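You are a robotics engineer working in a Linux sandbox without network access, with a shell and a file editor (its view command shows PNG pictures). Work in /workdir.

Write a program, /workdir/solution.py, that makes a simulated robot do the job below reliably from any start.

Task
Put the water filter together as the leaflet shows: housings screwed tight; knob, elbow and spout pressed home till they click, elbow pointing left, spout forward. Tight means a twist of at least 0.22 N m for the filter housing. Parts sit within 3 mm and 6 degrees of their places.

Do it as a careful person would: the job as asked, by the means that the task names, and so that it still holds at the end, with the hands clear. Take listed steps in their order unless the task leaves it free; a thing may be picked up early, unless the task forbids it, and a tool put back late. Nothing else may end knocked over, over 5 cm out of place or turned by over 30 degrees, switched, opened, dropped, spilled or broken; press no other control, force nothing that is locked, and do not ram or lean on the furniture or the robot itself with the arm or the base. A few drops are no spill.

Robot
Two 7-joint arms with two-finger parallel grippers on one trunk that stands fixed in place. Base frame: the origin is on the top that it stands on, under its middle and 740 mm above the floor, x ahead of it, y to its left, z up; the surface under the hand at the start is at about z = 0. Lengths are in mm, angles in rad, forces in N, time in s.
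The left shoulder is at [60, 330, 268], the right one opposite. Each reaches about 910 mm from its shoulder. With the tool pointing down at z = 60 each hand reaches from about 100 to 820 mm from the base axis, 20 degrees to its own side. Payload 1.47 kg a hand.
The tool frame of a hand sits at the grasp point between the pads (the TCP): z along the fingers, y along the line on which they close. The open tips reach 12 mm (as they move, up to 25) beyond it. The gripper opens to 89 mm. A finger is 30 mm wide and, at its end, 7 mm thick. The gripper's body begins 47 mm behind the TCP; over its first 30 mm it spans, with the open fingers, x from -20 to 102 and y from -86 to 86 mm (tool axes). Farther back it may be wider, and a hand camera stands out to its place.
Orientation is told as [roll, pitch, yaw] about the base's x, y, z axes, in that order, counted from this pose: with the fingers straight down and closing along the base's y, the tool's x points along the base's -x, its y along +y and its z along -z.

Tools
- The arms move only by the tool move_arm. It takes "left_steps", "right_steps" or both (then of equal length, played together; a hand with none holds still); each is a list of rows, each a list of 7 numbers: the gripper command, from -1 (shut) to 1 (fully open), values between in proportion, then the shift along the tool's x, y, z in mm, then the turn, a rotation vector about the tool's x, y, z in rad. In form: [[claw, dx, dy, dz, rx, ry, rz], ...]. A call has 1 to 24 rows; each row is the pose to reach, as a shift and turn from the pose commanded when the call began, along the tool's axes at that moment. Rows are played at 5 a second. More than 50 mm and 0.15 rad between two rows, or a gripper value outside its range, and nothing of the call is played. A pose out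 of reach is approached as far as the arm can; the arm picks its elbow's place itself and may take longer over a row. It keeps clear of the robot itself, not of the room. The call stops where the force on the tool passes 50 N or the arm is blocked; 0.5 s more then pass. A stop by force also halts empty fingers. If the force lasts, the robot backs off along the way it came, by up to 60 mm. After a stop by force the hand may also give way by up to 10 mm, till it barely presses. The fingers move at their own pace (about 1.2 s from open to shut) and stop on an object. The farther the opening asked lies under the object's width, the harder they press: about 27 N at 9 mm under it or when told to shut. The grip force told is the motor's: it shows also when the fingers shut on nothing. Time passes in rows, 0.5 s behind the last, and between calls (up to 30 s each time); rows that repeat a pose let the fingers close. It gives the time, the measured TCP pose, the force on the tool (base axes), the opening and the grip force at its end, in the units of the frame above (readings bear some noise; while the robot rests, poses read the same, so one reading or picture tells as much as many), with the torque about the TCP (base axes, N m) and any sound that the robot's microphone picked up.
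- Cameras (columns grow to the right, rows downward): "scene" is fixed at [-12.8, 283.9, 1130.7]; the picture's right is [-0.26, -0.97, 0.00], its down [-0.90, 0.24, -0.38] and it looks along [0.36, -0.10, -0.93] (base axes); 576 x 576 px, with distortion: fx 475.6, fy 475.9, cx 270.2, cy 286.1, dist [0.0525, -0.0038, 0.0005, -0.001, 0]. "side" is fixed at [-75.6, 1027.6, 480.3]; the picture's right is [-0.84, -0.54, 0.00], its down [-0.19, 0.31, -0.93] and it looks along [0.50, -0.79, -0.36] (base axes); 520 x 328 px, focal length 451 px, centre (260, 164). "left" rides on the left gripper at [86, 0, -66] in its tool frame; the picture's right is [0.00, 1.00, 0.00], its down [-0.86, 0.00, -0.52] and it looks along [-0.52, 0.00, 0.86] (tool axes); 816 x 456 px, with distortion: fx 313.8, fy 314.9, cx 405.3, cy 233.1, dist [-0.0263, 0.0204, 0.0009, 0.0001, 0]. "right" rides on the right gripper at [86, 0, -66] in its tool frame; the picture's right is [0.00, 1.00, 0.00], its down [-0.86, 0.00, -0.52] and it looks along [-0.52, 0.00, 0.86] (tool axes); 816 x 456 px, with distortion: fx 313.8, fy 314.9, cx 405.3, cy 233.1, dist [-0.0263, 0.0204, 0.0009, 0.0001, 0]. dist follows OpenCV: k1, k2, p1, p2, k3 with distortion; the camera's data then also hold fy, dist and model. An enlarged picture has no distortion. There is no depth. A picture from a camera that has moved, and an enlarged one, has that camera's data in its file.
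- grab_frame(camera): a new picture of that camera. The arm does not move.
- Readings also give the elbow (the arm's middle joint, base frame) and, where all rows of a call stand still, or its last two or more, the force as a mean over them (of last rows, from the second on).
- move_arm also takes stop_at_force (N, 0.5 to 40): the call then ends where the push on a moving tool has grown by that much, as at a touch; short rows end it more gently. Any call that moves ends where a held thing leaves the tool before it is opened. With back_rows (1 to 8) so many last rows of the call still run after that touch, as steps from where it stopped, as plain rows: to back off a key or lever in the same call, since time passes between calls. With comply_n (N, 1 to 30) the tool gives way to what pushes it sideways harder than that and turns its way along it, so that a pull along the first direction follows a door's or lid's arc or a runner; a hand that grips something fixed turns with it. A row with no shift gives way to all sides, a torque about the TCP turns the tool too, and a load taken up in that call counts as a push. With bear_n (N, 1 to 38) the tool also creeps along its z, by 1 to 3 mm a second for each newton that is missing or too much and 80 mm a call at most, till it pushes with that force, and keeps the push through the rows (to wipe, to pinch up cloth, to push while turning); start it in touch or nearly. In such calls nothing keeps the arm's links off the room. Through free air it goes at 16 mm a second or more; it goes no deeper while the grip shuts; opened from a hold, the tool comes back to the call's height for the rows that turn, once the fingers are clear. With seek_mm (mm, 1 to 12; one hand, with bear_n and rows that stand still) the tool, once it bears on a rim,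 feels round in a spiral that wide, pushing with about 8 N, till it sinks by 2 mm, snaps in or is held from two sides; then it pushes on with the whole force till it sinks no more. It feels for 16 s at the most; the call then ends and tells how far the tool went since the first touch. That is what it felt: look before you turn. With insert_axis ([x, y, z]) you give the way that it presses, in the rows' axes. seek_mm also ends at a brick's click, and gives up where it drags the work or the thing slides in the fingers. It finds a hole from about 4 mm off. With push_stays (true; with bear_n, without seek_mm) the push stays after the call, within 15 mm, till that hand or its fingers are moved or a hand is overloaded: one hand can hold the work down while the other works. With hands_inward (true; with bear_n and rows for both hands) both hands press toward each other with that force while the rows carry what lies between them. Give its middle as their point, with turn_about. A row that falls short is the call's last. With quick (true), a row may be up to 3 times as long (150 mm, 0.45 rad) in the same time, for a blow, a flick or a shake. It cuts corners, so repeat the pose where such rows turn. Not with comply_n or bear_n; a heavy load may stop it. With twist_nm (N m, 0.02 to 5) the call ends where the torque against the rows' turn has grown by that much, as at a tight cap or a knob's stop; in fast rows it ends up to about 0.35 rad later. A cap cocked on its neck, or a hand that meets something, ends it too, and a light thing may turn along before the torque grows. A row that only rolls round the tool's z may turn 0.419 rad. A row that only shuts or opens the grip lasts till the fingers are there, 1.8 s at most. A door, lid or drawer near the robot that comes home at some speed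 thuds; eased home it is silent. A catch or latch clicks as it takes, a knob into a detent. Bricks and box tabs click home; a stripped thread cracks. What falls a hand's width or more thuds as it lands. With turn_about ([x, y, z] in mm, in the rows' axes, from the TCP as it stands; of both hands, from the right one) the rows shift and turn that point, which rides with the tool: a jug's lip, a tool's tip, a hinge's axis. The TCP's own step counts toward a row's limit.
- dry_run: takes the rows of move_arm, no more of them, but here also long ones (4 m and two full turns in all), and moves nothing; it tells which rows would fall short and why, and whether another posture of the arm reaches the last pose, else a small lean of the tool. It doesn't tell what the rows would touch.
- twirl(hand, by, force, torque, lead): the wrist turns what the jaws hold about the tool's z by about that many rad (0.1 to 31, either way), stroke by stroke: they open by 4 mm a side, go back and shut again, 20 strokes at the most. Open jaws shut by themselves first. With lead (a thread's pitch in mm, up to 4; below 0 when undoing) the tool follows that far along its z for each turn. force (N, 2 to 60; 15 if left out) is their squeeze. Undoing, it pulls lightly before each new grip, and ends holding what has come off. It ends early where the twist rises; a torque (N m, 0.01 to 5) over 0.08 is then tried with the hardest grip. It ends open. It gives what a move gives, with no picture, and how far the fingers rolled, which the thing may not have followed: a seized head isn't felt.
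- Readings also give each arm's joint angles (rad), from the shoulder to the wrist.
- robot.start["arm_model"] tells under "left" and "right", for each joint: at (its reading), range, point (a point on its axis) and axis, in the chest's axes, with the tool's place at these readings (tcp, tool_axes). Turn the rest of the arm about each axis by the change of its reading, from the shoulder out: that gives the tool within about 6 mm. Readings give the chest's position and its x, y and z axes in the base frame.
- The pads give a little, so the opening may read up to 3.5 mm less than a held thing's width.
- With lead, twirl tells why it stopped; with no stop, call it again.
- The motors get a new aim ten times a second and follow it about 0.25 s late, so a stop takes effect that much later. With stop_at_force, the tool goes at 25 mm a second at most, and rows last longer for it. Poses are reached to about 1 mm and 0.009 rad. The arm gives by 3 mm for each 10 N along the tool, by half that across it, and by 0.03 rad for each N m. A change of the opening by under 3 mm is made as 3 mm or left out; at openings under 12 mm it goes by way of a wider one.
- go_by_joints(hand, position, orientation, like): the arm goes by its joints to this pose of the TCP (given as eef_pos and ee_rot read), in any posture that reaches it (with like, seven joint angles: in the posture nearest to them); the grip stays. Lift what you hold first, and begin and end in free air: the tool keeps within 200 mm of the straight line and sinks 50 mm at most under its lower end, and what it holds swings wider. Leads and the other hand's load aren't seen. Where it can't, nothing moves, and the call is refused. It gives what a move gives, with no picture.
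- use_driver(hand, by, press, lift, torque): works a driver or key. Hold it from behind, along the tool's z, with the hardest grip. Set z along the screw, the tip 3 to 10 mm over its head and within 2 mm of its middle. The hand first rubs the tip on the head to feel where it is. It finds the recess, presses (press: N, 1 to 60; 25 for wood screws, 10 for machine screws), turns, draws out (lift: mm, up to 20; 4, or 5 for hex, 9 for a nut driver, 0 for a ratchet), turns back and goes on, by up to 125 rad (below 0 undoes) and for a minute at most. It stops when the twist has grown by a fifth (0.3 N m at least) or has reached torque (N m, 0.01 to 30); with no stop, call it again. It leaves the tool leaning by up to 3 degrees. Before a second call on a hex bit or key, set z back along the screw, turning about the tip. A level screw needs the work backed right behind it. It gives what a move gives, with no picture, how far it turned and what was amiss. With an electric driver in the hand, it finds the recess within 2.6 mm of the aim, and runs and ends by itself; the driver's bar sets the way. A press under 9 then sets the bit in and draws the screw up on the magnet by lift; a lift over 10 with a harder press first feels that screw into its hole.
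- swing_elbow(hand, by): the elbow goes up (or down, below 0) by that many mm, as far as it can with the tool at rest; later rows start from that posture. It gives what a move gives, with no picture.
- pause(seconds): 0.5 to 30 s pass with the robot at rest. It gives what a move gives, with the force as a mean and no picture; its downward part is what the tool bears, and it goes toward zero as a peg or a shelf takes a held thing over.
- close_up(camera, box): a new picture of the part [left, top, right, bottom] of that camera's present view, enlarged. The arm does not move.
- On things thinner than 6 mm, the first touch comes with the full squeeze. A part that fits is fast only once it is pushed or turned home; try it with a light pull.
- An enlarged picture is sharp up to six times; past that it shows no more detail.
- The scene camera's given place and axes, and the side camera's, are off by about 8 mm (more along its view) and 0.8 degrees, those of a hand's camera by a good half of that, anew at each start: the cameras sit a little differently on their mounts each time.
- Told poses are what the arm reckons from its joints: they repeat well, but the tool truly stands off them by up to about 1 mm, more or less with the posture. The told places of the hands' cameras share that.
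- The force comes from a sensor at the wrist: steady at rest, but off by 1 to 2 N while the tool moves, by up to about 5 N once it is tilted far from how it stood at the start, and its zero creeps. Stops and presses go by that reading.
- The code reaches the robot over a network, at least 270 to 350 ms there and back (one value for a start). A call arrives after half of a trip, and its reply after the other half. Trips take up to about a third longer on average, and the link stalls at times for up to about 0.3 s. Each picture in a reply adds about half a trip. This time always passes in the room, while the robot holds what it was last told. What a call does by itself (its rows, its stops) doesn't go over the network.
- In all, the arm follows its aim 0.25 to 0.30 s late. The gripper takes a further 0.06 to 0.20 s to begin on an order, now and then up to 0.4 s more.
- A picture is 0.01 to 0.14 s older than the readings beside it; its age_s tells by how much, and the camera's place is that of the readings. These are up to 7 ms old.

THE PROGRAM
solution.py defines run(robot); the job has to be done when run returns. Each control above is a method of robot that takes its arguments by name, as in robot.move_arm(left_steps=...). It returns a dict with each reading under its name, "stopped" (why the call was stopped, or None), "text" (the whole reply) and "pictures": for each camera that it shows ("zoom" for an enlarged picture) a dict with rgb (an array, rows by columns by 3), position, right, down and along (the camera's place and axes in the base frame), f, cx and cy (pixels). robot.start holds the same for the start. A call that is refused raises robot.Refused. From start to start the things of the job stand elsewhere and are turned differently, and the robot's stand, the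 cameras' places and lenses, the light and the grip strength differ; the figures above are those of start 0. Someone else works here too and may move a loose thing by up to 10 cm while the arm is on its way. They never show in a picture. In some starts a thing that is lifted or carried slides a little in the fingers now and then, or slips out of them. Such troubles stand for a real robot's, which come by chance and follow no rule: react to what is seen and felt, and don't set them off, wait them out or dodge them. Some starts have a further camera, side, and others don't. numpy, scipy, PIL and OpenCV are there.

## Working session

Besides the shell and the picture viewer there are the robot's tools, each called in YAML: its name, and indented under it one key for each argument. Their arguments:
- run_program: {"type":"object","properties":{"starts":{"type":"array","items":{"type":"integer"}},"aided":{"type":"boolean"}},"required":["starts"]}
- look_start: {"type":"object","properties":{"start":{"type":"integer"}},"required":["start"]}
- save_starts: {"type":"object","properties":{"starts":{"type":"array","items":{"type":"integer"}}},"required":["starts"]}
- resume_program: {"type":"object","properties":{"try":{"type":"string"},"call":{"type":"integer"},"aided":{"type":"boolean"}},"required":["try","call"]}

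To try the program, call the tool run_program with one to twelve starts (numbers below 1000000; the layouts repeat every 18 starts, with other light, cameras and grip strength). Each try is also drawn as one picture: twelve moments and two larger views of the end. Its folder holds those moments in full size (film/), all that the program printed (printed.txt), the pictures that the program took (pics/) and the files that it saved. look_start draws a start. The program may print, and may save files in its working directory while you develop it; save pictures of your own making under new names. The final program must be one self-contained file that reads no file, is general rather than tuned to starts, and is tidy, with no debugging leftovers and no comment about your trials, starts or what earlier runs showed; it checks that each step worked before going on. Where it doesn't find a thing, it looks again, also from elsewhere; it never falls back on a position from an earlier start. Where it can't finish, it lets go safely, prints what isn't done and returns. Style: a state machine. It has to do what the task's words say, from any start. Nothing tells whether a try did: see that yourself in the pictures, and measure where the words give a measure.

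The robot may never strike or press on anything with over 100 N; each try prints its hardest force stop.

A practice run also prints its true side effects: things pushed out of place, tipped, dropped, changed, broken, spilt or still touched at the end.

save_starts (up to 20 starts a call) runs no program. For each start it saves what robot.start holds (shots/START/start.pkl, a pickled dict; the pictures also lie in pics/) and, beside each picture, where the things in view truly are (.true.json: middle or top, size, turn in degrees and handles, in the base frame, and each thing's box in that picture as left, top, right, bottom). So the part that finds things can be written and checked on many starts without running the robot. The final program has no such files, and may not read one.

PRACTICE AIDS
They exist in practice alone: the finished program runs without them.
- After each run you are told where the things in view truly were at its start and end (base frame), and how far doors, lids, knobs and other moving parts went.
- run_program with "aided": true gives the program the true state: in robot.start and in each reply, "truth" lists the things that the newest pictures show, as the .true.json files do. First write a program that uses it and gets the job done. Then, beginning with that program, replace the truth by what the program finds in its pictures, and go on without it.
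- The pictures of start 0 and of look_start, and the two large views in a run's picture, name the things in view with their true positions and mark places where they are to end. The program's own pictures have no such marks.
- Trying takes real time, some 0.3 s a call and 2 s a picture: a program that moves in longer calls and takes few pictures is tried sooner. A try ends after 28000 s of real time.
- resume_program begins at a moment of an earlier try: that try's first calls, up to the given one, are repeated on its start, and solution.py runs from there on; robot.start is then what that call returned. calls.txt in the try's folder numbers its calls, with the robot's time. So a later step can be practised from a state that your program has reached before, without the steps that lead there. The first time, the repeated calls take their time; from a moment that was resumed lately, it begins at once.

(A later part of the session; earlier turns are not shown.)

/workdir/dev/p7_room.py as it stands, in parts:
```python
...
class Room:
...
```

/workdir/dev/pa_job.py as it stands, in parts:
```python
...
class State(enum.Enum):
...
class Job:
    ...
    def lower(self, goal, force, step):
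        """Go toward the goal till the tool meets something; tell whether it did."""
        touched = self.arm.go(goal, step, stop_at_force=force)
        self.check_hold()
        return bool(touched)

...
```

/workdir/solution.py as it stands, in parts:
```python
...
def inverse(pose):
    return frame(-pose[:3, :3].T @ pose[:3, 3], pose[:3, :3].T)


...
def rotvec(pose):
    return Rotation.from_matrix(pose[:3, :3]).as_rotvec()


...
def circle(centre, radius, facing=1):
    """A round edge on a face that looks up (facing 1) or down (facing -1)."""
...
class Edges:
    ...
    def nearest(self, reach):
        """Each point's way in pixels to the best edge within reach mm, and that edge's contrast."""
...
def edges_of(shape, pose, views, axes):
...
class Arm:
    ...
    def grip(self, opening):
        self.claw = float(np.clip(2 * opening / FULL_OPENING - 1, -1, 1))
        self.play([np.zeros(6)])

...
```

```bash
cd /workdir/dev; cat p9_plan.py pa_job.py
```

```text
# --------------------------------------------------------------------------------------
# Grips, and choosing where an arm has room for them
# --------------------------------------------------------------------------------------

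SPARE = 14.0        # how much wider than a part the fingers open for it
AMPLE = 22.0        # more room than this is worth nothing
STROKE = 1.3        # how far the hand turns a housing at a time


@dataclass
class Grip:
    point: np.ndarray       # where the fingers pinch, in the part's frame
    tool: np.ndarray        # the tool's pose in the part's frame
    width: float            # the opening while the part is held
    cost: float             # how much more room it must leave than the plainest grip to be chosen

    @property
    def is_straight(self):
        return self.tool[2, 2] < -0.999

    def way_out(self, kind):
        """How far the tool has to back off till the fingertips are clear of the part."""
        points = apply(inverse(self.tool), kind.skin)
        return tip_reach(self.width) - points[np.abs(points[:, 0]) < 25, 2].min() + 12


def grips(point, width, depth, pitches=(0,), shifts=(0,), turns=(0,), aside=0.0, cost=0.0):
    """Grips with the fingertips depth beyond the point, pitched about the line on which they close."""
    return [Grip(np.array(point, float),
                 frame(point) @ turn(Z, yaw) @ turn(Y, pitch) @ DOWN @ frame((shift, aside, depth - tip_reach(width))),
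                 width, cost + 10 * abs(pitch) + 0.5 * abs(shift))
            for pitch in pitches for shift in shifts for yaw in turns]


def either_way(*values):
    return [sign * value for value in values for sign in (1, -1)]


BOTH_SIDES, CROSSWISE = (0, np.pi), (np.pi / 2, -np.pi / 2)
GRIPS = {
    KNOB: grips((0, 0, 10), 25, 6, shifts=(0, 8, -8)) + grips((0, 0, 10), 25, 3, either_way(0.3), (0, 7, -7)),
    SEAL: grips((0, 26, 3), 10.6, 1.8, aside=-2.5) + grips((0, -26, 3), 10.6, 1.8, aside=2.5),
    HOUSING: grips((0, 0, 88), 56, 13) + grips((0, 0, 72), 56, 12, either_way(0.6, 0.8, 1.0, 1.2))
    + grips((0, 0, 85), 56, 12, either_way(1.45)),
    ELBOW: grips((0, 0, 20), 18, 8, turns=BOTH_SIDES) + grips((0, 0, 20), 18, 6, either_way(0.25), turns=BOTH_SIDES),
    SPOUT: grips((0, 0, 120), 10, 12, (0, *either_way(0.25, 0.5)), turns=BOTH_SIDES),
    BASE: grips((*PORTS["carbon"], 41), 45, 6, turns=all_round(12)),
}
for kind_ in CARTRIDGES.values():
    GRIPS[kind_] = grips((0, 0, 72), 38, 13) + grips((0, 0, 62), 38, 6, either_way(0.3, 0.6, 0.8, 1.0, 1.2))


def spins(kind, pose, count=24):
    """The poses in which a part is the same as in this one."""
    return [pose @ turn(Z, angle) for angle in all_round(count if kind.is_round else 1)]


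def best_place(arm, kind, grip, places, obstacles, sights, stroke=0.0):
    """Of the part's places, the one where the arm has the best room and view with this grip, and its merit."""
    places = [place for place in places
              if (place @ grip.tool)[2, 2] < -0.05 and abs((place @ grip.tool)[2, 1]) < 0.14]
    if not places:
        return -np.inf, None
    tools = [place @ grip.tool for place in places]
    paths = np.array([[tool, raised(backed(tool, grip.way_out(kind)), 0), raised(tool, 70), raised(tool, 160),
                       *(tool @ turn(Z, share * stroke) for share in (0.33, 0.67, 1) if stroke)] for tool in tools])
    angles, leeway = arm.linkage.solve(paths)
    angles, leeway = angles.reshape(len(paths), -1, 7), leeway.reshape(len(paths), -1).min(1)
    best = -np.inf, None
    for place, path, postures, spare in zip(places, paths, angles, leeway):
        if spare > 0.1 and np.ptp(postures, axis=0).max() < 2:
            gap = arm.gaps(postures, obstacles, hand_skin(grip.width + SPARE)).min()
            view = View(arm.lens, path[2] @ arm.mount, [obstacles])
            merit = min(gap, AMPLE) + 4 * min(spare, 0.6) + 8 * view.shows(sights, 20).mean() - grip.cost
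            if gap > 1.5 and merit > best[0]:
                best = merit, place
    return best


# --------------------------------------------------------------------------------------
# The job
# --------------------------------------------------------------------------------------


class State(enum.Enum):
    CALIBRATE, SURVEY, MAKE_ROOM, CHOOSE, APPROACH, GRIP, DRAG, CARRY, SET_DOWN, ALIGN = range(10)
    PRESS, DROP, SLIDE, SCREW, RELEASE, VERIFY, RECOVER, GIVE_UP, PARK, DONE = range(10, 20)


@dataclass
class Step:
    kind: Kind
    seat: np.ndarray        # the part's place in the base's frame
    entry: float            # how far above its seat it first meets the base or what stands on it
    stop: float             # how far above its seat the hand brings it
    fasten: State


STEPS = [
    Step(KNOB, frame((*STEM, 36)), 10, 0, State.PRESS),
    *(Step(SEAL, frame((*port, 32)), 30, 13, State.DROP) for port in PORTS.values()),
    *(Step(CARTRIDGES[name], frame((*port, 46)), 16, 0, State.SLIDE) for name, port in PORTS.items()),
    *(Step(HOUSING, frame((*port, 36.5)), 95.5, 0, State.SCREW) for port in PORTS.values()),
    Step(ELBOW, frame((*INLET, 48)) @ turn(Z, np.pi), 14, 0, State.PRESS),
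    Step(SPOUT, frame((*OUTLET, 48)) @ turn(Z, -np.pi / 2), 14, 0, State.PRESS),
]

# Where the left hand's camera looks over the table from: x, y, z, yaw, slant; the right one's are mirrored.
STATIONS = [(300, 680, 430, 1.5, 0.3), (300, 600, 430, 1.5, 0.3), (380, 500, 430, 1.5, 0.6),
            (380, 100, 430, 1.0, 0.3), (440, 300, 430, 0.0, 0.6), (380, 200, 430, -1.0, 0.3)]
FURTHER_STATIONS = [(240, 520, 380, 0.5, 0.3), (420, 600, 380, 0.0, 0.5), (420, 400, 400, -0.3, 0.0),
                    (280, 150, 380, -0.5, 0.3), (400, 40, 400, -0.4, 0.5)]


def with_part(assembly, step):
    """The filter once a step is done."""
    shape = moved_shape(step.seat, step.kind.shape) if step.kind is not SEAL else []
    return Kind("filter", assembly.shape + shape, assembly.solids + moved(step.seat, step.kind.solids), yaws=BASE.yaws)


class Job:
    MOST_SETBACKS = 8       # in one step
    TIGHT = 0.45            # N m

    def __init__(self, robot):
        readings = dict(robot.start)
        self.robot = robot
        self.arms = [Arm(robot, name, readings) for name in ("left", "right")]
        cameras = [picture["position"] for name, picture in readings["pictures"].items() if name in ("scene", "side")]
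        self.room = Room([post(70, 0, 330, *arm.linkage.shoulder[:2]) for arm in self.arms]
                         + [post(60, z - 60, z + 60, x, y) for x, y, z in cameras])
        self.steps = list(STEPS)
        self.setbacks = 0
        self.arm = self.arms[0]     # the arm at work
        self.part = self.grip = None
        self.held = None            # the held part's pose in the tool's frame
        self.rest = None            # how the held part is to be set down; None if it goes to its seat

    def run(self):
        state = State.CALIBRATE
        while state is not State.DONE:
            try:
                state = getattr(self, "on_" + state.name.lower())()
            except (Setback, self.robot.Refused) as setback:
                print(f"{state.name.lower()}: {setback}")
                state = {State.GIVE_UP: State.PARK, State.PARK: State.DONE}.get(state, State.RECOVER)
                self.setbacks += 1

    # ---- What is known ----

    @property
    def step(self):
        return self.steps[0]

    @property
    def seat(self):
        return self.room.base.pose @ self.step.seat

    def offset_from_seat(self, pose):
        """How far a part stands beside its seat, and how far above it."""
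        x, y, z = apply(inverse(self.seat), pose[:3, 3])
        return np.hypot(x, y), z

    def height_left(self):
        return self.offset_from_seat(self.arm.pose @ self.held)[1]

    def obstacles(self, arm, solids):
        return Solids(solids + [solid for other in self.arms if other is not arm for solid in other.solids()])

    def riding_points(self, arm):
        points = hand_skin(round(arm.opening))
        return np.r_[points, apply(self.held, self.part.kind.skin)] if self.holds(arm) else points

    def holds(self, arm):
        return arm is self.arm and self.held is not None

    def pick_place(self, arm, part, grip):
        obstacles = self.obstacles(arm, self.room.solids(without=part))
        return best_place(arm, part.kind, grip, spins(part.kind, part.pose), obstacles, part.skin[::5])

    def seat_place(self, arm, grip, step, base):
        """The best way to bring a part to its seat. The fingers may touch the fittings that take it."""
        if step.fasten is State.SCREW and not grip.is_straight:
            return -np.inf, None
        seat = raised(base.pose @ step.seat, step.stop)
        solids = [solid for solid in base.solids if np.linalg.norm((solid.pose - seat)[:2, 3]) > 3]
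        obstacles = self.obstacles(arm, self.room.solids(without=self.room.base) + solids)
        sights = apply(base.pose, [(x, y, 33) for x in np.linspace(-160, 160, 9) for y in (-60, -25, 60)])
        return best_place(arm, step.kind, grip, spins(step.kind, seat), obstacles, sights,
                          STROKE if step.fasten is State.SCREW else 0.0)

    def rest_place(self, arm, grip, rest):
        """The best way to set the part down on a free spot."""
        kind, solids = self.part.kind, self.room.solids(without=self.part)
        spots = self.room.free_spots(self.part, arm.linkage.shoulder)
        places = [frame(spot) @ turn(Z, yaw) @ place for spot in spots for yaw in all_round(12)
                  for place in spins(kind, rest, 1 if rest[2, 2] > 0.9 else 2)]
        return best_place(arm, kind, grip, places, self.obstacles(arm, solids), self.part.skin[:1])

    # ---- Moving and looking ----

    def travel(self, arm, goal):
        solids = self.room.solids(without=self.part if self.holds(arm) else None)
        arm.travel(goal, self.obstacles(arm, solids), self.riding_points(arm))
        self.check_hold()

    def go(self, goal, **manner):
        if stopped := self.arm.go(goal, **manner):
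            raise Setback(stopped)
        self.check_hold()

    def lower(self, goal, force, step):
        """Go toward the goal till the tool meets something; tell whether it did."""
        touched = self.arm.go(goal, step, stop_at_force=force)
        self.check_hold()
        return bool(touched)

    def check_hold(self):
        if self.held is not None and abs(self.arm.opening - self.grip.width) > 4:
            raise Setback(f"the {self.part.kind.name} is not in the fingers")

    def park(self, arm):
        goal = frame(arm.linkage.shoulder * (1, 1, 0) + 400 * Z) @ turn(Z, 0.9 * arm.side) @ frame(300 * X)
        if distance(arm.pose, goal) > 10:
            self.travel(arm, goal @ turn(Z, np.pi) @ DOWN)

    def go_to_station(self, arm, x, y, z, yaw, slant):
        self.travel(arm, frame((x, y * arm.side, z)) @ turn(Z, yaw * arm.side + np.pi) @ turn(Y, slant) @ DOWN
                    @ frame(-CAMERA_MOUNT[:3, 3]))

    def look_past_part(self, arm):
        view = arm.look()
        return view.behind(moved(arm.pose @ self.held, self.part.kind.solids)) if self.holds(arm) else view

    def find_again(self, thing, views, spread, least=0.33):
        """Refine a thing's pose from close views."""
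        views = [view.behind(self.room.covers(without=thing)) for view in views]
        found = fit(thing.kind.shape, thing.pose, spread, views)
        if found.merit < least:
            raise Setback(f"the {thing.kind.name} is not where it was")
        thing.pose = found.pose

    def find_base(self, views):
        base = self.room.base
        for spread in ((10, 10, 2, 0.01, 0.01, 0.05), (3, 3, 2, 0.01, 0.01, 0.02)):
            base.pose = levelled(base.pose)
            self.find_again(base, [view.behind(base.solids) for view in views], spread, least=0.25)

    def measure_hold(self):
        """See how the part sits in the fingers."""
        kind, pinch = self.part.kind, frame(self.grip.point)
        view = self.arm.look(apply(self.arm.pose @ self.held, kind.skin))
        start = self.arm.pose @ self.held @ pinch
        spread = (4, 1.5, 8, 0.03, 0.15, 0 if kind.is_round else 0.08)
        found = fit(moved_shape(inverse(pinch), kind.shape), start, spread, [view], start[:3, :3])
        if found.merit > 0.3:
            self.held = inverse(self.arm.pose) @ found.pose @ inverse(pinch)

    def insert(self, height):
        """Lower the part to this height above its seat, feeling for the hole if it catches on the rim."""
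        def is_in():
            return self.height_left() < height + 2.5

        for margin, step in ((10, 4), (0, 1.5)):
            way = self.height_left() - height - margin
            if way > 1 and self.lower(raised(self.arm.pose, -way), 5, step):
                break
        if not is_in():
            self.measure_hold()
        if not is_in():
            self.arm.play(np.zeros((2, 6)), bear_n=9, seek_mm=4, insert_axis=(-self.arm.pose[2, :3]).tolist())
            self.lower(raised(self.arm.pose, min(height - self.height_left(), 0)), 6, 1.5)
        if not is_in():
            raise Setback(f"the {self.part.kind.name} does not go in")

    # ---- The states ----

    def on_calibrate(self):
        """Take both arms out of the way, and see how their cameras sit on the hands."""
        for arm in sorted(self.arms, key=lambda arm: -arm.pose[2, 3]):
            self.park(arm)
        for arm in self.arms:
            arm.set_opening(FULL_OPENING)
            views = []
            for station in STATIONS[-2:]:
                self.go_to_station(arm, *station)
                views += [arm.look(apply(arm.pose, box_corners((-16, 44 * side, -25), (16, 59 * side, 13))))
                          for side in (1, -1)]
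            found = fit_mount(views, arm.opening)
            if found.merit > 0.5:
                arm.mount = found.pose
            self.park(arm)
        return State.SURVEY

    def on_survey(self):
        """Look over the whole table for the filter and the parts that it still lacks."""
        parts = [step.kind for step in self.steps[self.held is not None:]]
        views = []
        for stations in (STATIONS, FURTHER_STATIONS):
            for arm in sorted(self.arms, key=lambda arm: arm is not self.arm):
                for station in stations:
                    self.go_to_station(arm, *station)
                    views.append(self.look_past_part(arm))
                self.park(arm)
            self.room.survey(views, parts)
            if self.room.base and all(len(self.room.all(kind)) == parts.count(kind) for kind in parts):
                break
        if not self.room.base:
            raise Setback("the base is not to be seen")
        return State.CARRY if self.held is not None else State.MAKE_ROOM

    def on_make_room(self):
        return State.CHOOSE

    def on_choose(self):
        """Choose the part, the arm and the grip: straight to the seat if it can be, else to a free spot first."""
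        kind, base = self.step.kind, self.room.base
        if not self.room.all(kind):
            raise Setback(f"no {kind.name} is to be seen")
        for rests in ([None], kind.rests[:1], kind.rests[1:]):
            best = -np.inf, None
            for grip in sorted(GRIPS[kind], key=lambda grip: grip.cost):
                if best[0] > 2 * (AMPLE + 6 - grip.cost):
                    break
                for arm, self.part, rest in itertools.product(self.arms, self.room.all(kind), rests):
                    merit, place = self.pick_place(arm, self.part, grip)
                    if place is not None:
                        merit += (self.seat_place(arm, grip, self.step, base) if rest is None
                                  else self.rest_place(arm, grip, rest))[0]
                    if merit > best[0]:
                        best = merit, (arm, self.part, grip, place, rest)
            if best[1]:
                arm, self.part, self.grip, self.part.pose, self.rest = best[1]
                if arm is not self.arm:
                    self.park(self.arm)
                self.arm = arm
                return State.APPROACH
        raise Setback(f"there is no room to take the {kind.name}")

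    def on_approach(self):
        """Come down to the part in two stages, finding it anew at each."""
        part, arm = self.part, self.arm
        way_out = self.grip.way_out(part.kind)
        arm.set_opening(self.grip.width + SPARE)
        near = backed(part.pose @ self.grip.tool, way_out)
        self.travel(arm, raised(near, max(60, 190 - near[2, 3])))
        views = [arm.look(box_corners(part.skin.min(0) - 15, part.skin.max(0) + 15))]
        self.find_again(part, views, (10, 10, 3, 0.03, 0.03, 0.15 * (not part.kind.is_round or part.pose[2, 2] < 0.9)))
        self.go(backed(part.pose @ self.grip.tool, way_out))
        views.append(arm.look(part.skin))
        self.find_again(part, views, (4, 4, 3, 0.03, 0.03, 0.1 * (not part.kind.is_round or part.pose[2, 2] < 0.9)))
        return State.GRIP

    def on_grip(self):
        arm, goal = self.arm, self.part.pose @ self.grip.tool
        self.go(backed(goal, self.grip.way_out(self.part.kind) - 6))
        if self.lower(goal, 6, 4):
            if distance(arm.pose, goal) > 3:
                raise Setback(f"the fingers met something on the way to the {self.part.kind.name}")
            self.go(raised(arm.pose, 1))
        arm.set_opening(0)
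        self.held = inverse(self.grip.tool)
        self.check_hold()
        self.room.things.remove(self.part)
        self.go(raised(arm.pose, 20), step=8)
        self.go(raised(arm.pose, 50))
        return State.CARRY

    def on_carry(self):
        """Bring the part high over its seat, or over a free spot."""
        if self.rest is not None:
            return State.SET_DOWN
        place = self.seat_place(self.arm, self.grip, self.step, self.room.base)[1]
        if place is None:
            raise Setback(f"there is no room to fit the {self.part.kind.name}")
        self.spin = inverse(raised(self.seat, self.step.stop)) @ place
        self.travel(self.arm, self.over_seat(self.step.entry + 55))
        return State.ALIGN

    def over_seat(self, height):
        return self.seat @ frame(height * Z) @ self.spin @ inverse(self.held)

    def on_set_down(self):
        place = self.rest_place(self.arm, self.grip, self.rest)[1]
        if place is None:
            raise Setback(f"there is no free spot for the {self.part.kind.name}")
        self.travel(self.arm, raised(place, 70) @ inverse(self.held))
        self.measure_hold()
        self.go(raised(place, 12) @ inverse(self.held))
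        self.lower(raised(self.arm.pose, -25), 4, 1.5)
        self.part.pose = place
        self.room.things.append(self.part)
        self.let_go()
        return State.CHOOSE

    def on_align(self):
        """Find the base and the part in the fingers, from high up and again just over the seat."""
        views = []
        for height in (12, 4):
            views.append(self.look_past_part(self.arm))
            self.find_base(views)
            self.measure_hold()
            self.go(self.over_seat(self.step.entry + height))
        return self.step.fasten

    def on_press(self):
        """Press the knob, elbow or spout home till it clicks."""
        self.insert(3)
        self.arm.sounds.clear()
        for force in (16, 24, 32):
            self.lower(raised(self.arm.pose, -14), force, 1.2)
            if {"snap", "click"} & set(self.arm.sounds):
                return State.RELEASE
        raise Setback(f"the {self.part.kind.name} did not click")

    def on_drop(self):
        """Lower the seal till the inner finger is on the boss, and let it fall round the boss."""
        self.insert(self.step.stop)
        self.arm.set_opening(self.grip.width + 4.5)
        self.held = None
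        return State.RELEASE

    def on_slide(self):
        """Lower the cartridge down its spigot till it stands on the boss."""
        self.insert(2)
        if not self.lower(raised(self.arm.pose, -10), 4, 1.2):
            raise Setback("the cartridge did not meet the boss")
        return State.RELEASE

    def on_screw(self):
        """Turn the housing down its thread stroke by stroke, then tighten it in small steps."""
        arm = self.arm
        self.insert(9)
        self.lower(raised(arm.pose, -8), 4, 1.2)
        start, turned = arm.pose, 0.0
        while True:
            before = arm.pose
            stopped = arm.play([(0, 0, 0.48 * angle, 0, 0, angle) for angle in np.linspace(0, STROKE, 9)[1:]],
                               bear_n=4, twist_nm=0.1)
            stroke = rotvec(inverse(before) @ arm.pose)[2]
            turned += stroke
            if stopped and stroke < STROKE - 0.3 and self.tighten():
                break
            if turned > 22:
                raise Setback("the housing does not get tight")
            arm.set_opening(self.grip.width + 10)
            arm.go(raised(start, -0.48 * min(turned, 13)))
            arm.set_opening(0)
            self.check_hold()
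        return State.RELEASE

    def tighten(self):
        """Turn on in small steps; tell whether the twist has reached the measure."""
        self.arm.call("pause", seconds=0.5)
        for _ in range(14):
            if abs(self.arm.read("torque")[2]) > self.TIGHT:
                return True
            self.arm.play([(0, 0, 0, 0, 0, 0.025)] * 3)
        return False

    def let_go(self):
        if self.held is not None:
            self.held = None
            self.arm.set_opening(self.grip.width + SPARE)
        self.go(backed(self.arm.pose, self.grip.way_out(self.part.kind)), step=12)

    def on_release(self):
        self.arm.sounds.clear()
        self.let_go()
        self.go(raised(self.arm.pose, 35))
        return State.VERIFY

    def on_verify(self):
        """See that the part sits in its place."""
        part = self.part
        part.pose = self.seat
        view = self.arm.look(box_corners(part.skin.min(0) - 10, part.skin.max(0) + 10))
        self.find_again(part, [view], (2, 2, 6, 0.08, 0.08, 0.15 * (not part.kind.is_round)))
        beside, above = self.offset_from_seat(part.pose)
        if beside > 2.8 or abs(above) > 2.8 or "pop" in self.arm.sounds:
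            raise Setback(f"the {part.kind.name} is not in its place")
        base = self.room.base
        base.kind = self.room.assembly = with_part(base.kind, self.steps.pop(0))
        self.setbacks = 0
        return State.CHOOSE if self.steps else State.PARK

    def on_recover(self):
        if self.setbacks > 1:
            return State.GIVE_UP
        if self.held is not None and abs(self.arm.opening - self.grip.width) > 4:
            self.held = None
        self.arm.go(raised(self.arm.pose, max(0, 260 - self.arm.pose[2, 3])))
        return State.SURVEY

    def on_give_up(self):
        print("Not done:", ", ".join(step.kind.name for step in self.steps))
        return State.DONE

    def on_park(self):
        for arm in self.arms:
            self.park(arm)
        return State.DONE


def run(robot):
    Job(robot).run()
```

```bash
cd /workdir/dev; cat util.py; cat tp.py; cat t9.py; cat ../solution.py | tail -60
```

```text
import pickle,glob,json,sys,os,time
np.set_printoptions(precision=2,suppress=True,linewidth=170)
CA_=Rotation.from_matrix(np.array([[0,1,0],[-.8562,0,-.5167],[-.5167,0,.8562]]).T).as_matrix()
def mount_(m): return frame([86.5,0,-66.8],CA_)@frame(m[:3],Rotation.from_rotvec(m[3:]).as_matrix())
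MR=np.array([-0.71,-0.6,-6.1,-5.8e-3,-.85e-3,2.44e-3]); ML=np.array([-4.4,3.7,3.0,4.6e-3,-6e-3,-.7e-3])
def oldview(f,m):
    d=pickle.load(open(f,'rb')); v=View(d['pic'],frame(*d['pose'])@mount_(m)); v.d=d; return v
def overlay(v,items,scale=1):
    im=np.ascontiguousarray(cv2.resize(v.rgb,None,fx=scale,fy=scale)[:,:,::-1])
    for shape,pose in items:
        for e in edges_of(shape,pose,[v],np.eye(3)):
            off,con=e.nearest(1.)
            for p,o,c,s in zip(e.pixels,off,con,e.scale):
                cv2.circle(im,tuple(int(x) for x in ((p+.5)*scale-.5)*16),16,(0,255,0) if c>.5 and abs(o)<max(1.1,.5*s) else (0,0,255),-1,cv2.LINE_AA,4)
    return im
def sheet(ims,cols,w,out='/workdir/pics/a.png'):
    ims=[cv2.resize(i,(w,int(i.shape[0]*w/i.shape[1])),interpolation=cv2.INTER_AREA) for i in ims]
    H=max(i.shape[0] for i in ims); ims=[cv2.copyMakeBorder(i,0,H-i.shape[0],0,0,0) for i in ims]
    while len(ims)%cols: ims.append(ims[0]*0)
    cv2.imwrite(out,np.vstack([np.hstack(ims[i:i+cols]) for i in range(0,len(ims),cols)]))
RUNS={int(f.split('start')[1].split('/')[0]):f for f in sorted(glob.glob('/workdir/runs/01[56]_start*/survey.pkl'))}
def truth(s):
    th={}
    for f in sorted(glob.glob(f'/workdir/shots/{s%18}/pics/*.true.json')):
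        for t in json.load(open(f))['things']:
            if 'size' in t: th[(t['name'],tuple(t['centre']))]=t
    return list(th.values())
def mview(d,pose):
    v=View(dict(d),pose); v.d=d; return v
def residuals(shape,pose,views,reach=1.,names=None):
    for i,(c,f) in enumerate(shape):
        E=edges_of([(c,f)],pose,views,np.eye(3))
        if not E: print(i,c,'none'); continue
        o,k=(np.concatenate(x) for x in zip(*[(lambda r:(r[0]/e.scale,r[1]))(e.nearest(reach)) for e in E]))
        g=k>.5
        print(i,c,len(o),'found %.2f'%g.mean(),'off %.2f +- %.2f'%(np.median(o[g]),1.48*np.median(abs(o[g]-np.median(o[g])))) if g.any() else '')
def survey(s):
    M=pickle.load(open('/workdir/dev/mounts.pkl','rb')); V=[]
    for d in pickle.load(open(RUNS[s],'rb')):
        if d['zoom']: continue
        v=mview(d,d['pose']@M[s,d['hand']]); v.covers=[Solids(moved(d['pose'],finger_solids(d['opening'])))]; V.append(v)
    return V
def view9(f,h='right'):
    M=pickle.load(open('/workdir/dev/mounts.pkl','rb')); d=pickle.load(open(f,'rb')); v=View(d['pic'],frame(*d['pose'])@M[9,h]); v.d=d; v.tool=frame(*d['pose'])
    v.covers=[Solids(moved(v.tool,finger_solids(d.get('opening') or 89)))]; return v
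def pp(r): return '%s rot %s sup %.2f n %d doubt %s'%(r.pose[:3,3],np.degrees(Rotation.from_matrix(r.pose[:3,:3]).as_euler('xyz')),r.support,r.count,r.doubt*[1,1,1,57,57,57])
def tune(make,par,jobs,steps=(1.,.5,.25),sig=.2):
    def score(p,refit=True):
        sh=make(*p); s=0
        for j in jobs:
            r=fit(sh,j[1],j[2],[j[0]],grain=.35)
            E=edges_of(sh,r.pose,[j[0]],np.eye(3)); o,k=(np.concatenate(x) for x in zip(*[(lambda r:(r[0]/e.scale,r[1]))(e.nearest(1.)) for e in E]))
            s+=np.mean(np.clip(k,0,1)*np.exp(-(o/sig)**2))
        return s/len(jobs)
    par=list(par); best=score(par)
    for st in steps:
        for i in range(len(par)):
            for sg in (1,-1):
                while True:
                    q=list(par); q[i]+=sg*st; s=score(q)
                    if s>best+1e-3: best,par=s,q
                    else: break
    print(par,best); return par
# planner on the true layouts
class Fake: pass
def layout(s):
    f=Fake(); f.start=pickle.load(open(f'/workdir/shots/{s}/start.pkl','rb')); f.Refused=KeyError; J=Job(f); T=truth(s); R=J.room
    if s in RUNS:
        fn=f'/tmp/room{s}.pkl'; kinds={k.name:k for k in [WALL,LEAFLET,BASE,TRAY,HOLDER]+[st.kind for st in STEPS]}
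        if not os.path.exists(fn):
            R.survey(survey(s),[st.kind for st in STEPS]); pickle.dump((R.table,[(t.kind.name,t.pose) for t in R.things]),open(fn,'wb'))
        R.table,th=pickle.load(open(fn,'rb')); R.things=[Thing(kinds[n],p) for n,p in th]
    for a in J.arms:
        g=frame(a.linkage.shoulder*(1,1,0)+400*Z)@turn(Z,.9*a.side)@frame(300*X)@turn(Z,np.pi)@DOWN
        a.readings[a.name+'_joint angles']=a.linkage.solve(g)[0][0]
    J.park=lambda a:None
    return J
if __name__=='__main__':
  for s in map(int,sys.argv[1:]):
    J=layout(s); t0=time.time(); print('==',s,end=' ')
    while J.steps:
        try: J.on_choose()
        except Setback as e: print('\n   !!',e); J.room.base.kind=J.room.assembly=with_part(J.room.base.kind,J.steps.pop(0)); continue
        m,_=J.pick_place(J.arm,J.part,J.grip); d='%s %s c%.0f %.0f/'%(J.part.kind.name[:4],J.arm.name[0],J.grip.cost,m+J.grip.cost)
        if J.rest is not None:
            m,p=J.rest_place(J.arm,J.grip,J.rest); print(d+'REST%.0f'%(m+J.grip.cost),p[:3,3].round(),end='; '); J.part.pose=p; continue
        print(d+'%.0f'%(J.seat_place(J.arm,J.grip,J.step,J.room.base)[0]+J.grip.cost),end='; ')
        J.room.things.remove(J.part); J.room.base.kind=J.room.assembly=with_part(J.room.base.kind,J.steps.pop(0))
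    print('%.0fs'%(time.time()-t0))
PARTS=[KNOB]+3*[SEAL]+list(CARTRIDGES.values())+3*[HOUSING]+[ELBOW,SPOUT]
_fit=fit; LOG=[]
def fit(shape,*a,**k):
    r=_fit(shape,*a,**k); LOG.append((shape,r)); return r
for s in map(int,sys.argv[1:]):
    V=survey(s); T=truth(s); t0=time.time(); LOG.clear()
    R=Room([post(70,0,330,60,y) for y in (330,-330)]); R.survey(V,PARTS); print('==',s,*R.table,'%.0fs'%(time.time()-t0),end=' ')
    for k in [LEAFLET,BASE,TRAY]+list(dict.fromkeys(PARTS)):
        out=[]
        for t in R.all(k):
            c=t.middle if k is not LEAFLET else apply(t.pose,(96,0,133))
            d=min([np.linalg.norm(c-q['centre']) for q in T if q['name'].endswith(k.name)]+[999])
            out.append('%.2f@%d'%([r.merit for sh,r in LOG if r.pose is t.pose][0],d)+('L' if t.pose[2,2]<.5 else ''))
        rest=[r.merit for sh,r in LOG if sh is k.shape and not any(r.pose is t.pose for t in R.things)]
        print(k.name[:4],*out,'(%.2f)'%max(rest+[0]),end='; ')
    print()
                return [stop for one, other in zip(way, way[1:])
                        for stop in np.linspace(one, other, 2 + int(abs(other[0] - one[0]) / 1.2))[1:]]
        raise Setback(f"the {self.name} arm has no clear way")

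    def travel(self, goal, obstacles, points):
        """Go by the joints to a pose of the tool."""
        angles, leeway = self.linkage.solve(goal)
        if leeway[0] < 0:
            raise Setback(f"the {self.name} arm does not reach there")
        stops = self.route(angles[0], obstacles, points)
        for stop, pose in zip(stops, [*self.linkage.forward(stops)[0][:-1], goal]):
            orientation = Rotation.from_matrix((pose @ DOWN)[:3, :3]).as_euler("xyz")
            stopped = self.call("go_by_joints", hand=self.name, position=pose[:3, 3].tolist(),
                                orientation=orientation.tolist(), like=stop.tolist())
            if stopped:
                raise Setback(stopped)

    def grip(self, opening):
        self.claw = float(np.clip(2 * opening / FULL_OPENING - 1, -1, 1))
        self.play([np.zeros(6)])

    def look(self, around=None):
        """A picture at rest: the whole view, or the part of it round some points, enlarged."""
        self.call("pause", seconds=0.5)
        pose = self.pose @ self.mount
        if around is None:
            return View(self.robot.grab_frame(camera=self.name)["pictures"][self.name], pose)
        whole = View(self.lens, pose)
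        pixels = whole.project(around)
        low, high = pixels.min(0), pixels.max(0)
        size = whole.size * np.clip(np.max((high - low + 16) / whole.size), 1 / 6, 1)
        corner = np.clip((low + high - size) / 2, 0, whole.size - size)
        box = [int(value) for value in (*corner, *(corner + size))]
        return View(self.robot.close_up(camera=self.name, box=box)["pictures"]["zoom"], pose)

import pickle
def run(robot):
    rd=dict(robot.start); arms=[Arm(robot,n,rd) for n in ('left','right')]
    prior=[block((600,-2000,-100),(900,2000,1500)),block((-200,-2000,-100),(900,2000,190)),block((480,-2000,0),(900,2000,270))]
    def go(a,p):
        o=arms[a is arms[0]]
        a.travel(p,Solids(prior+o.solids()),hand_skin(89))
    def park(a):
        go(a,frame(a.linkage.shoulder*(1,1,0)+400*Z)@turn(Z,a.side*.9)@frame(300*X)@turn(Z,np.pi)@DOWN)
    def station(x,y,z,yaw,slant):
        return frame((x,y,z))@turn(Z,yaw+np.pi)@turn(Y,slant)@DOWN@frame(-CAMERA_MOUNT[:3,3])
    for a in sorted(arms,key=lambda a:-a.pose[2,3]):
        try: park(a)
        except Setback as e: print(a.name,e)
    out=[]
    def snap(a,around=None):
        v=a.look(around); out.append(dict(hand=a.name,pose=a.pose,opening=a.opening,rgb=v.rgb,f=v.focal[0],fy=v.focal[1],cx=v.centre[0],cy=v.centre[1],dist=v.lens,zoom=around is not None))
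    for a in arms:
        for y,yaw in ((470,0.),(130,-.3)):
            for sl,x in ((CAMERA_SLANT,390),(0,420)):
                go(a,station(x,y*a.side,450,yaw*a.side,sl)); snap(a)
                if sl:
                    for s in (1,-1): snap(a,apply(a.pose,box_corners((-16,s*44,-25),(16,s*59,13))))
        park(a)
    pickle.dump(out,open('survey.pkl','wb'))
```

View /workdir/start0/pics/000_scene.png

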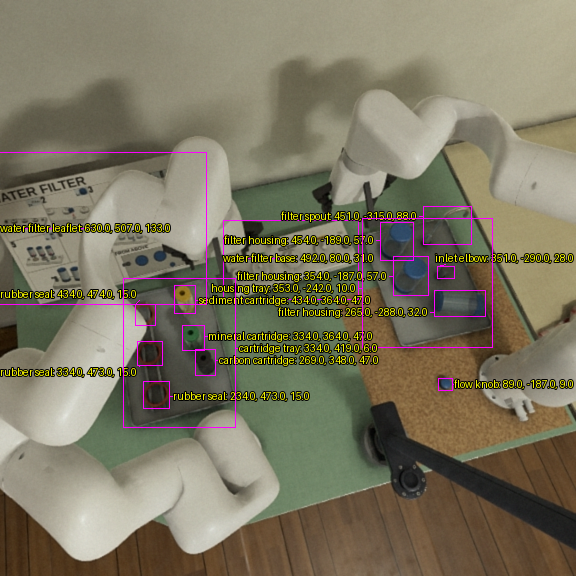

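```bash
cd /workdir/dev; cat > dbg.py <<'EOF'

# ===== DEBUG =====
import pickle,time,sys,traceback
np.set_printoptions(precision=1,suppress=True,linewidth=200)
DBG=dict(n=0,job=None,t0=time.process_time(),truth={})
def _overlay(v,items):
    im=np.ascontiguousarray(v.rgb[:,:,::-1]).copy()
    for shape,pose in items:
        for e in edges_of(shape,pose,[v],np.eye(3)):
            off,con=e.nearest(1.)
            for p,o,c,s in zip(e.pixels,off,con,e.scale):
                cv2.circle(im,tuple(int(x) for x in p*16),16,(0,255,0) if c>.5 and abs(o)<max(1.1,.5*s) else (0,0,255),-1,cv2.LINE_AA,4)
    return im
def _ps(p): return '%s %s'%(p[:3,3],np.degrees(Rotation.from_matrix(p[:3,:3]).as_euler('xyz')))
def _vd(v): return dict(rgb=v.rgb,pose=v.pose,f=v.focal[0],fy=v.focal[1],cx=v.centre[0],cy=v.centre[1],dist=v.lens,covers=[dict(c.__dict__) for c in v.covers])
_fit=fit
def fit(shape,start,spread,views,*a,**k):
    r=_fit(shape,start,spread,views,*a,**k)
    who=sys._getframe(1).f_code.co_name
    if k.get('grain',.3)<.8 and not DBG.get('quiet'):
        DBG['n']+=1; n=DBG['n']; d=inverse(start)@r.pose
        print('     fit %d %s m%.2f n%d moved %s %s -> %s'%(n,who,r.merit,r.count,r.pose[:3,3]-start[:3,3],np.degrees(start[:3,:3]@rotvec(d)),_ps(r.pose)))
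        if who!='fit_mount':
            cv2.imwrite('f%03d.jpg'%n,_overlay(views[-1],[(shape,r.pose)]),[cv2.IMWRITE_JPEG_QUALITY,85])
    return r
_survey=Room.survey
def _s(self,views,parts):
    DBG['s']=DBG.get('s',0)+1
    pickle.dump([_vd(v) for v in views],open('survey%d.pkl'%DBG['s'],'wb'))
    _survey(self,views,parts)
    for t in self.things:
        q=_near(t); print('     %s %s %s'%(t.kind.name,_ps(t.pose),q))
Room.survey=_s
def _near(t):
    c=[(np.linalg.norm(t.middle-q['centre']),q) for q in DBG['truth'].values() if q['name'].endswith(t.kind.name) or (t.kind.name=='filter' and q['name'].endswith('base'))]
    if not c: return ''
    q=min(c,key=lambda x:x[0])[1]
    return 'true %s'%np.array(q['centre'])
class Spy:
    def __init__(s,r): s.r=r; s.start=r.start; s.Refused=r.Refused; s.note(r.start); s.k=0
    def note(s,rep):
        for q in rep.get('truth') or []:
            if 'centre' in q:
                for key in [k for k in DBG['truth'] if k[0]==q['name'] and np.linalg.norm(np.subtract(k[1],q['centre']))<12]: del DBG['truth'][key]
                DBG['truth'][q['name'],tuple(q['centre'])]=q
    def __getattr__(s,name):
        f=getattr(s.r,name)
        def g(**k):
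            rep=f(**k); s.note(rep); s.k+=1
            heard=re.findall(r'heard: (.*)',rep['text'])
            J=DBG['job']; h=J.arm.name if J else 'left'
            man={a:b for a,b in k.items() if a in('stop_at_force','bear_n','twist_nm','seek_mm')}
            if name=='move_arm' and (man or rep['stopped']) or heard or rep.get('stopped'):
                print('     #%d %s %s at %s op %.1f F%s T%s %s %s'%(s.k,name,man,np.array(rep[h+'_eef_pos']),rep[h+'_opening'],np.array(rep[h+'_wrist_force']),np.round(rep[h+'_torque'],2).tolist(),(rep['stopped'] or '')[:70],heard or ''))
            return rep
        return g
for _s_ in State:
    def _w(st):
        name='on_'+st.name.lower()
        if not hasattr(Job,name): return
        f=getattr(Job,name)
        def g(self):
            DBG['job']=self
            print('[%d t%.0f cpu%.0f] %s %s %s'%(self.robot.k,self.arm.readings['t'],time.process_time()-DBG['t0'],st.name,self.arm.name,self.steps[0].kind.name if self.steps else ''),flush=True)
            r=f(self)
            if st is State.CHOOSE and self.part: print('     chose',self.arm.name,self.part.kind.name,_ps(self.part.pose),'grip cost',self.grip.cost,'rest',self.rest is not None)
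            return r
        setattr(Job,name,g)
    _w(_s_)
def run(robot):
    Job(Spy(robot)).run()
EOF
cat > b.sh <<'EOF'
#!/bin/bash
# build solution.py ; "b.sh final" leaves the debug wrapper out
cd /workdir/dev
if [ "$1" = final ]; then cat $(LC_ALL=C ls p[0-9a-z]_*.py) > ../solution.py; else cat $(LC_ALL=C ls p[0-9a-z]_*.py) dbg.py $@ > ../solution.py; fi
python3 -m py_compile ../solution.py && wc -l ../solution.py; rm -rf ../__pycache__
EOF
chmod +x b.sh; ./b.sh
```

```text
1564 ../solution.py
```

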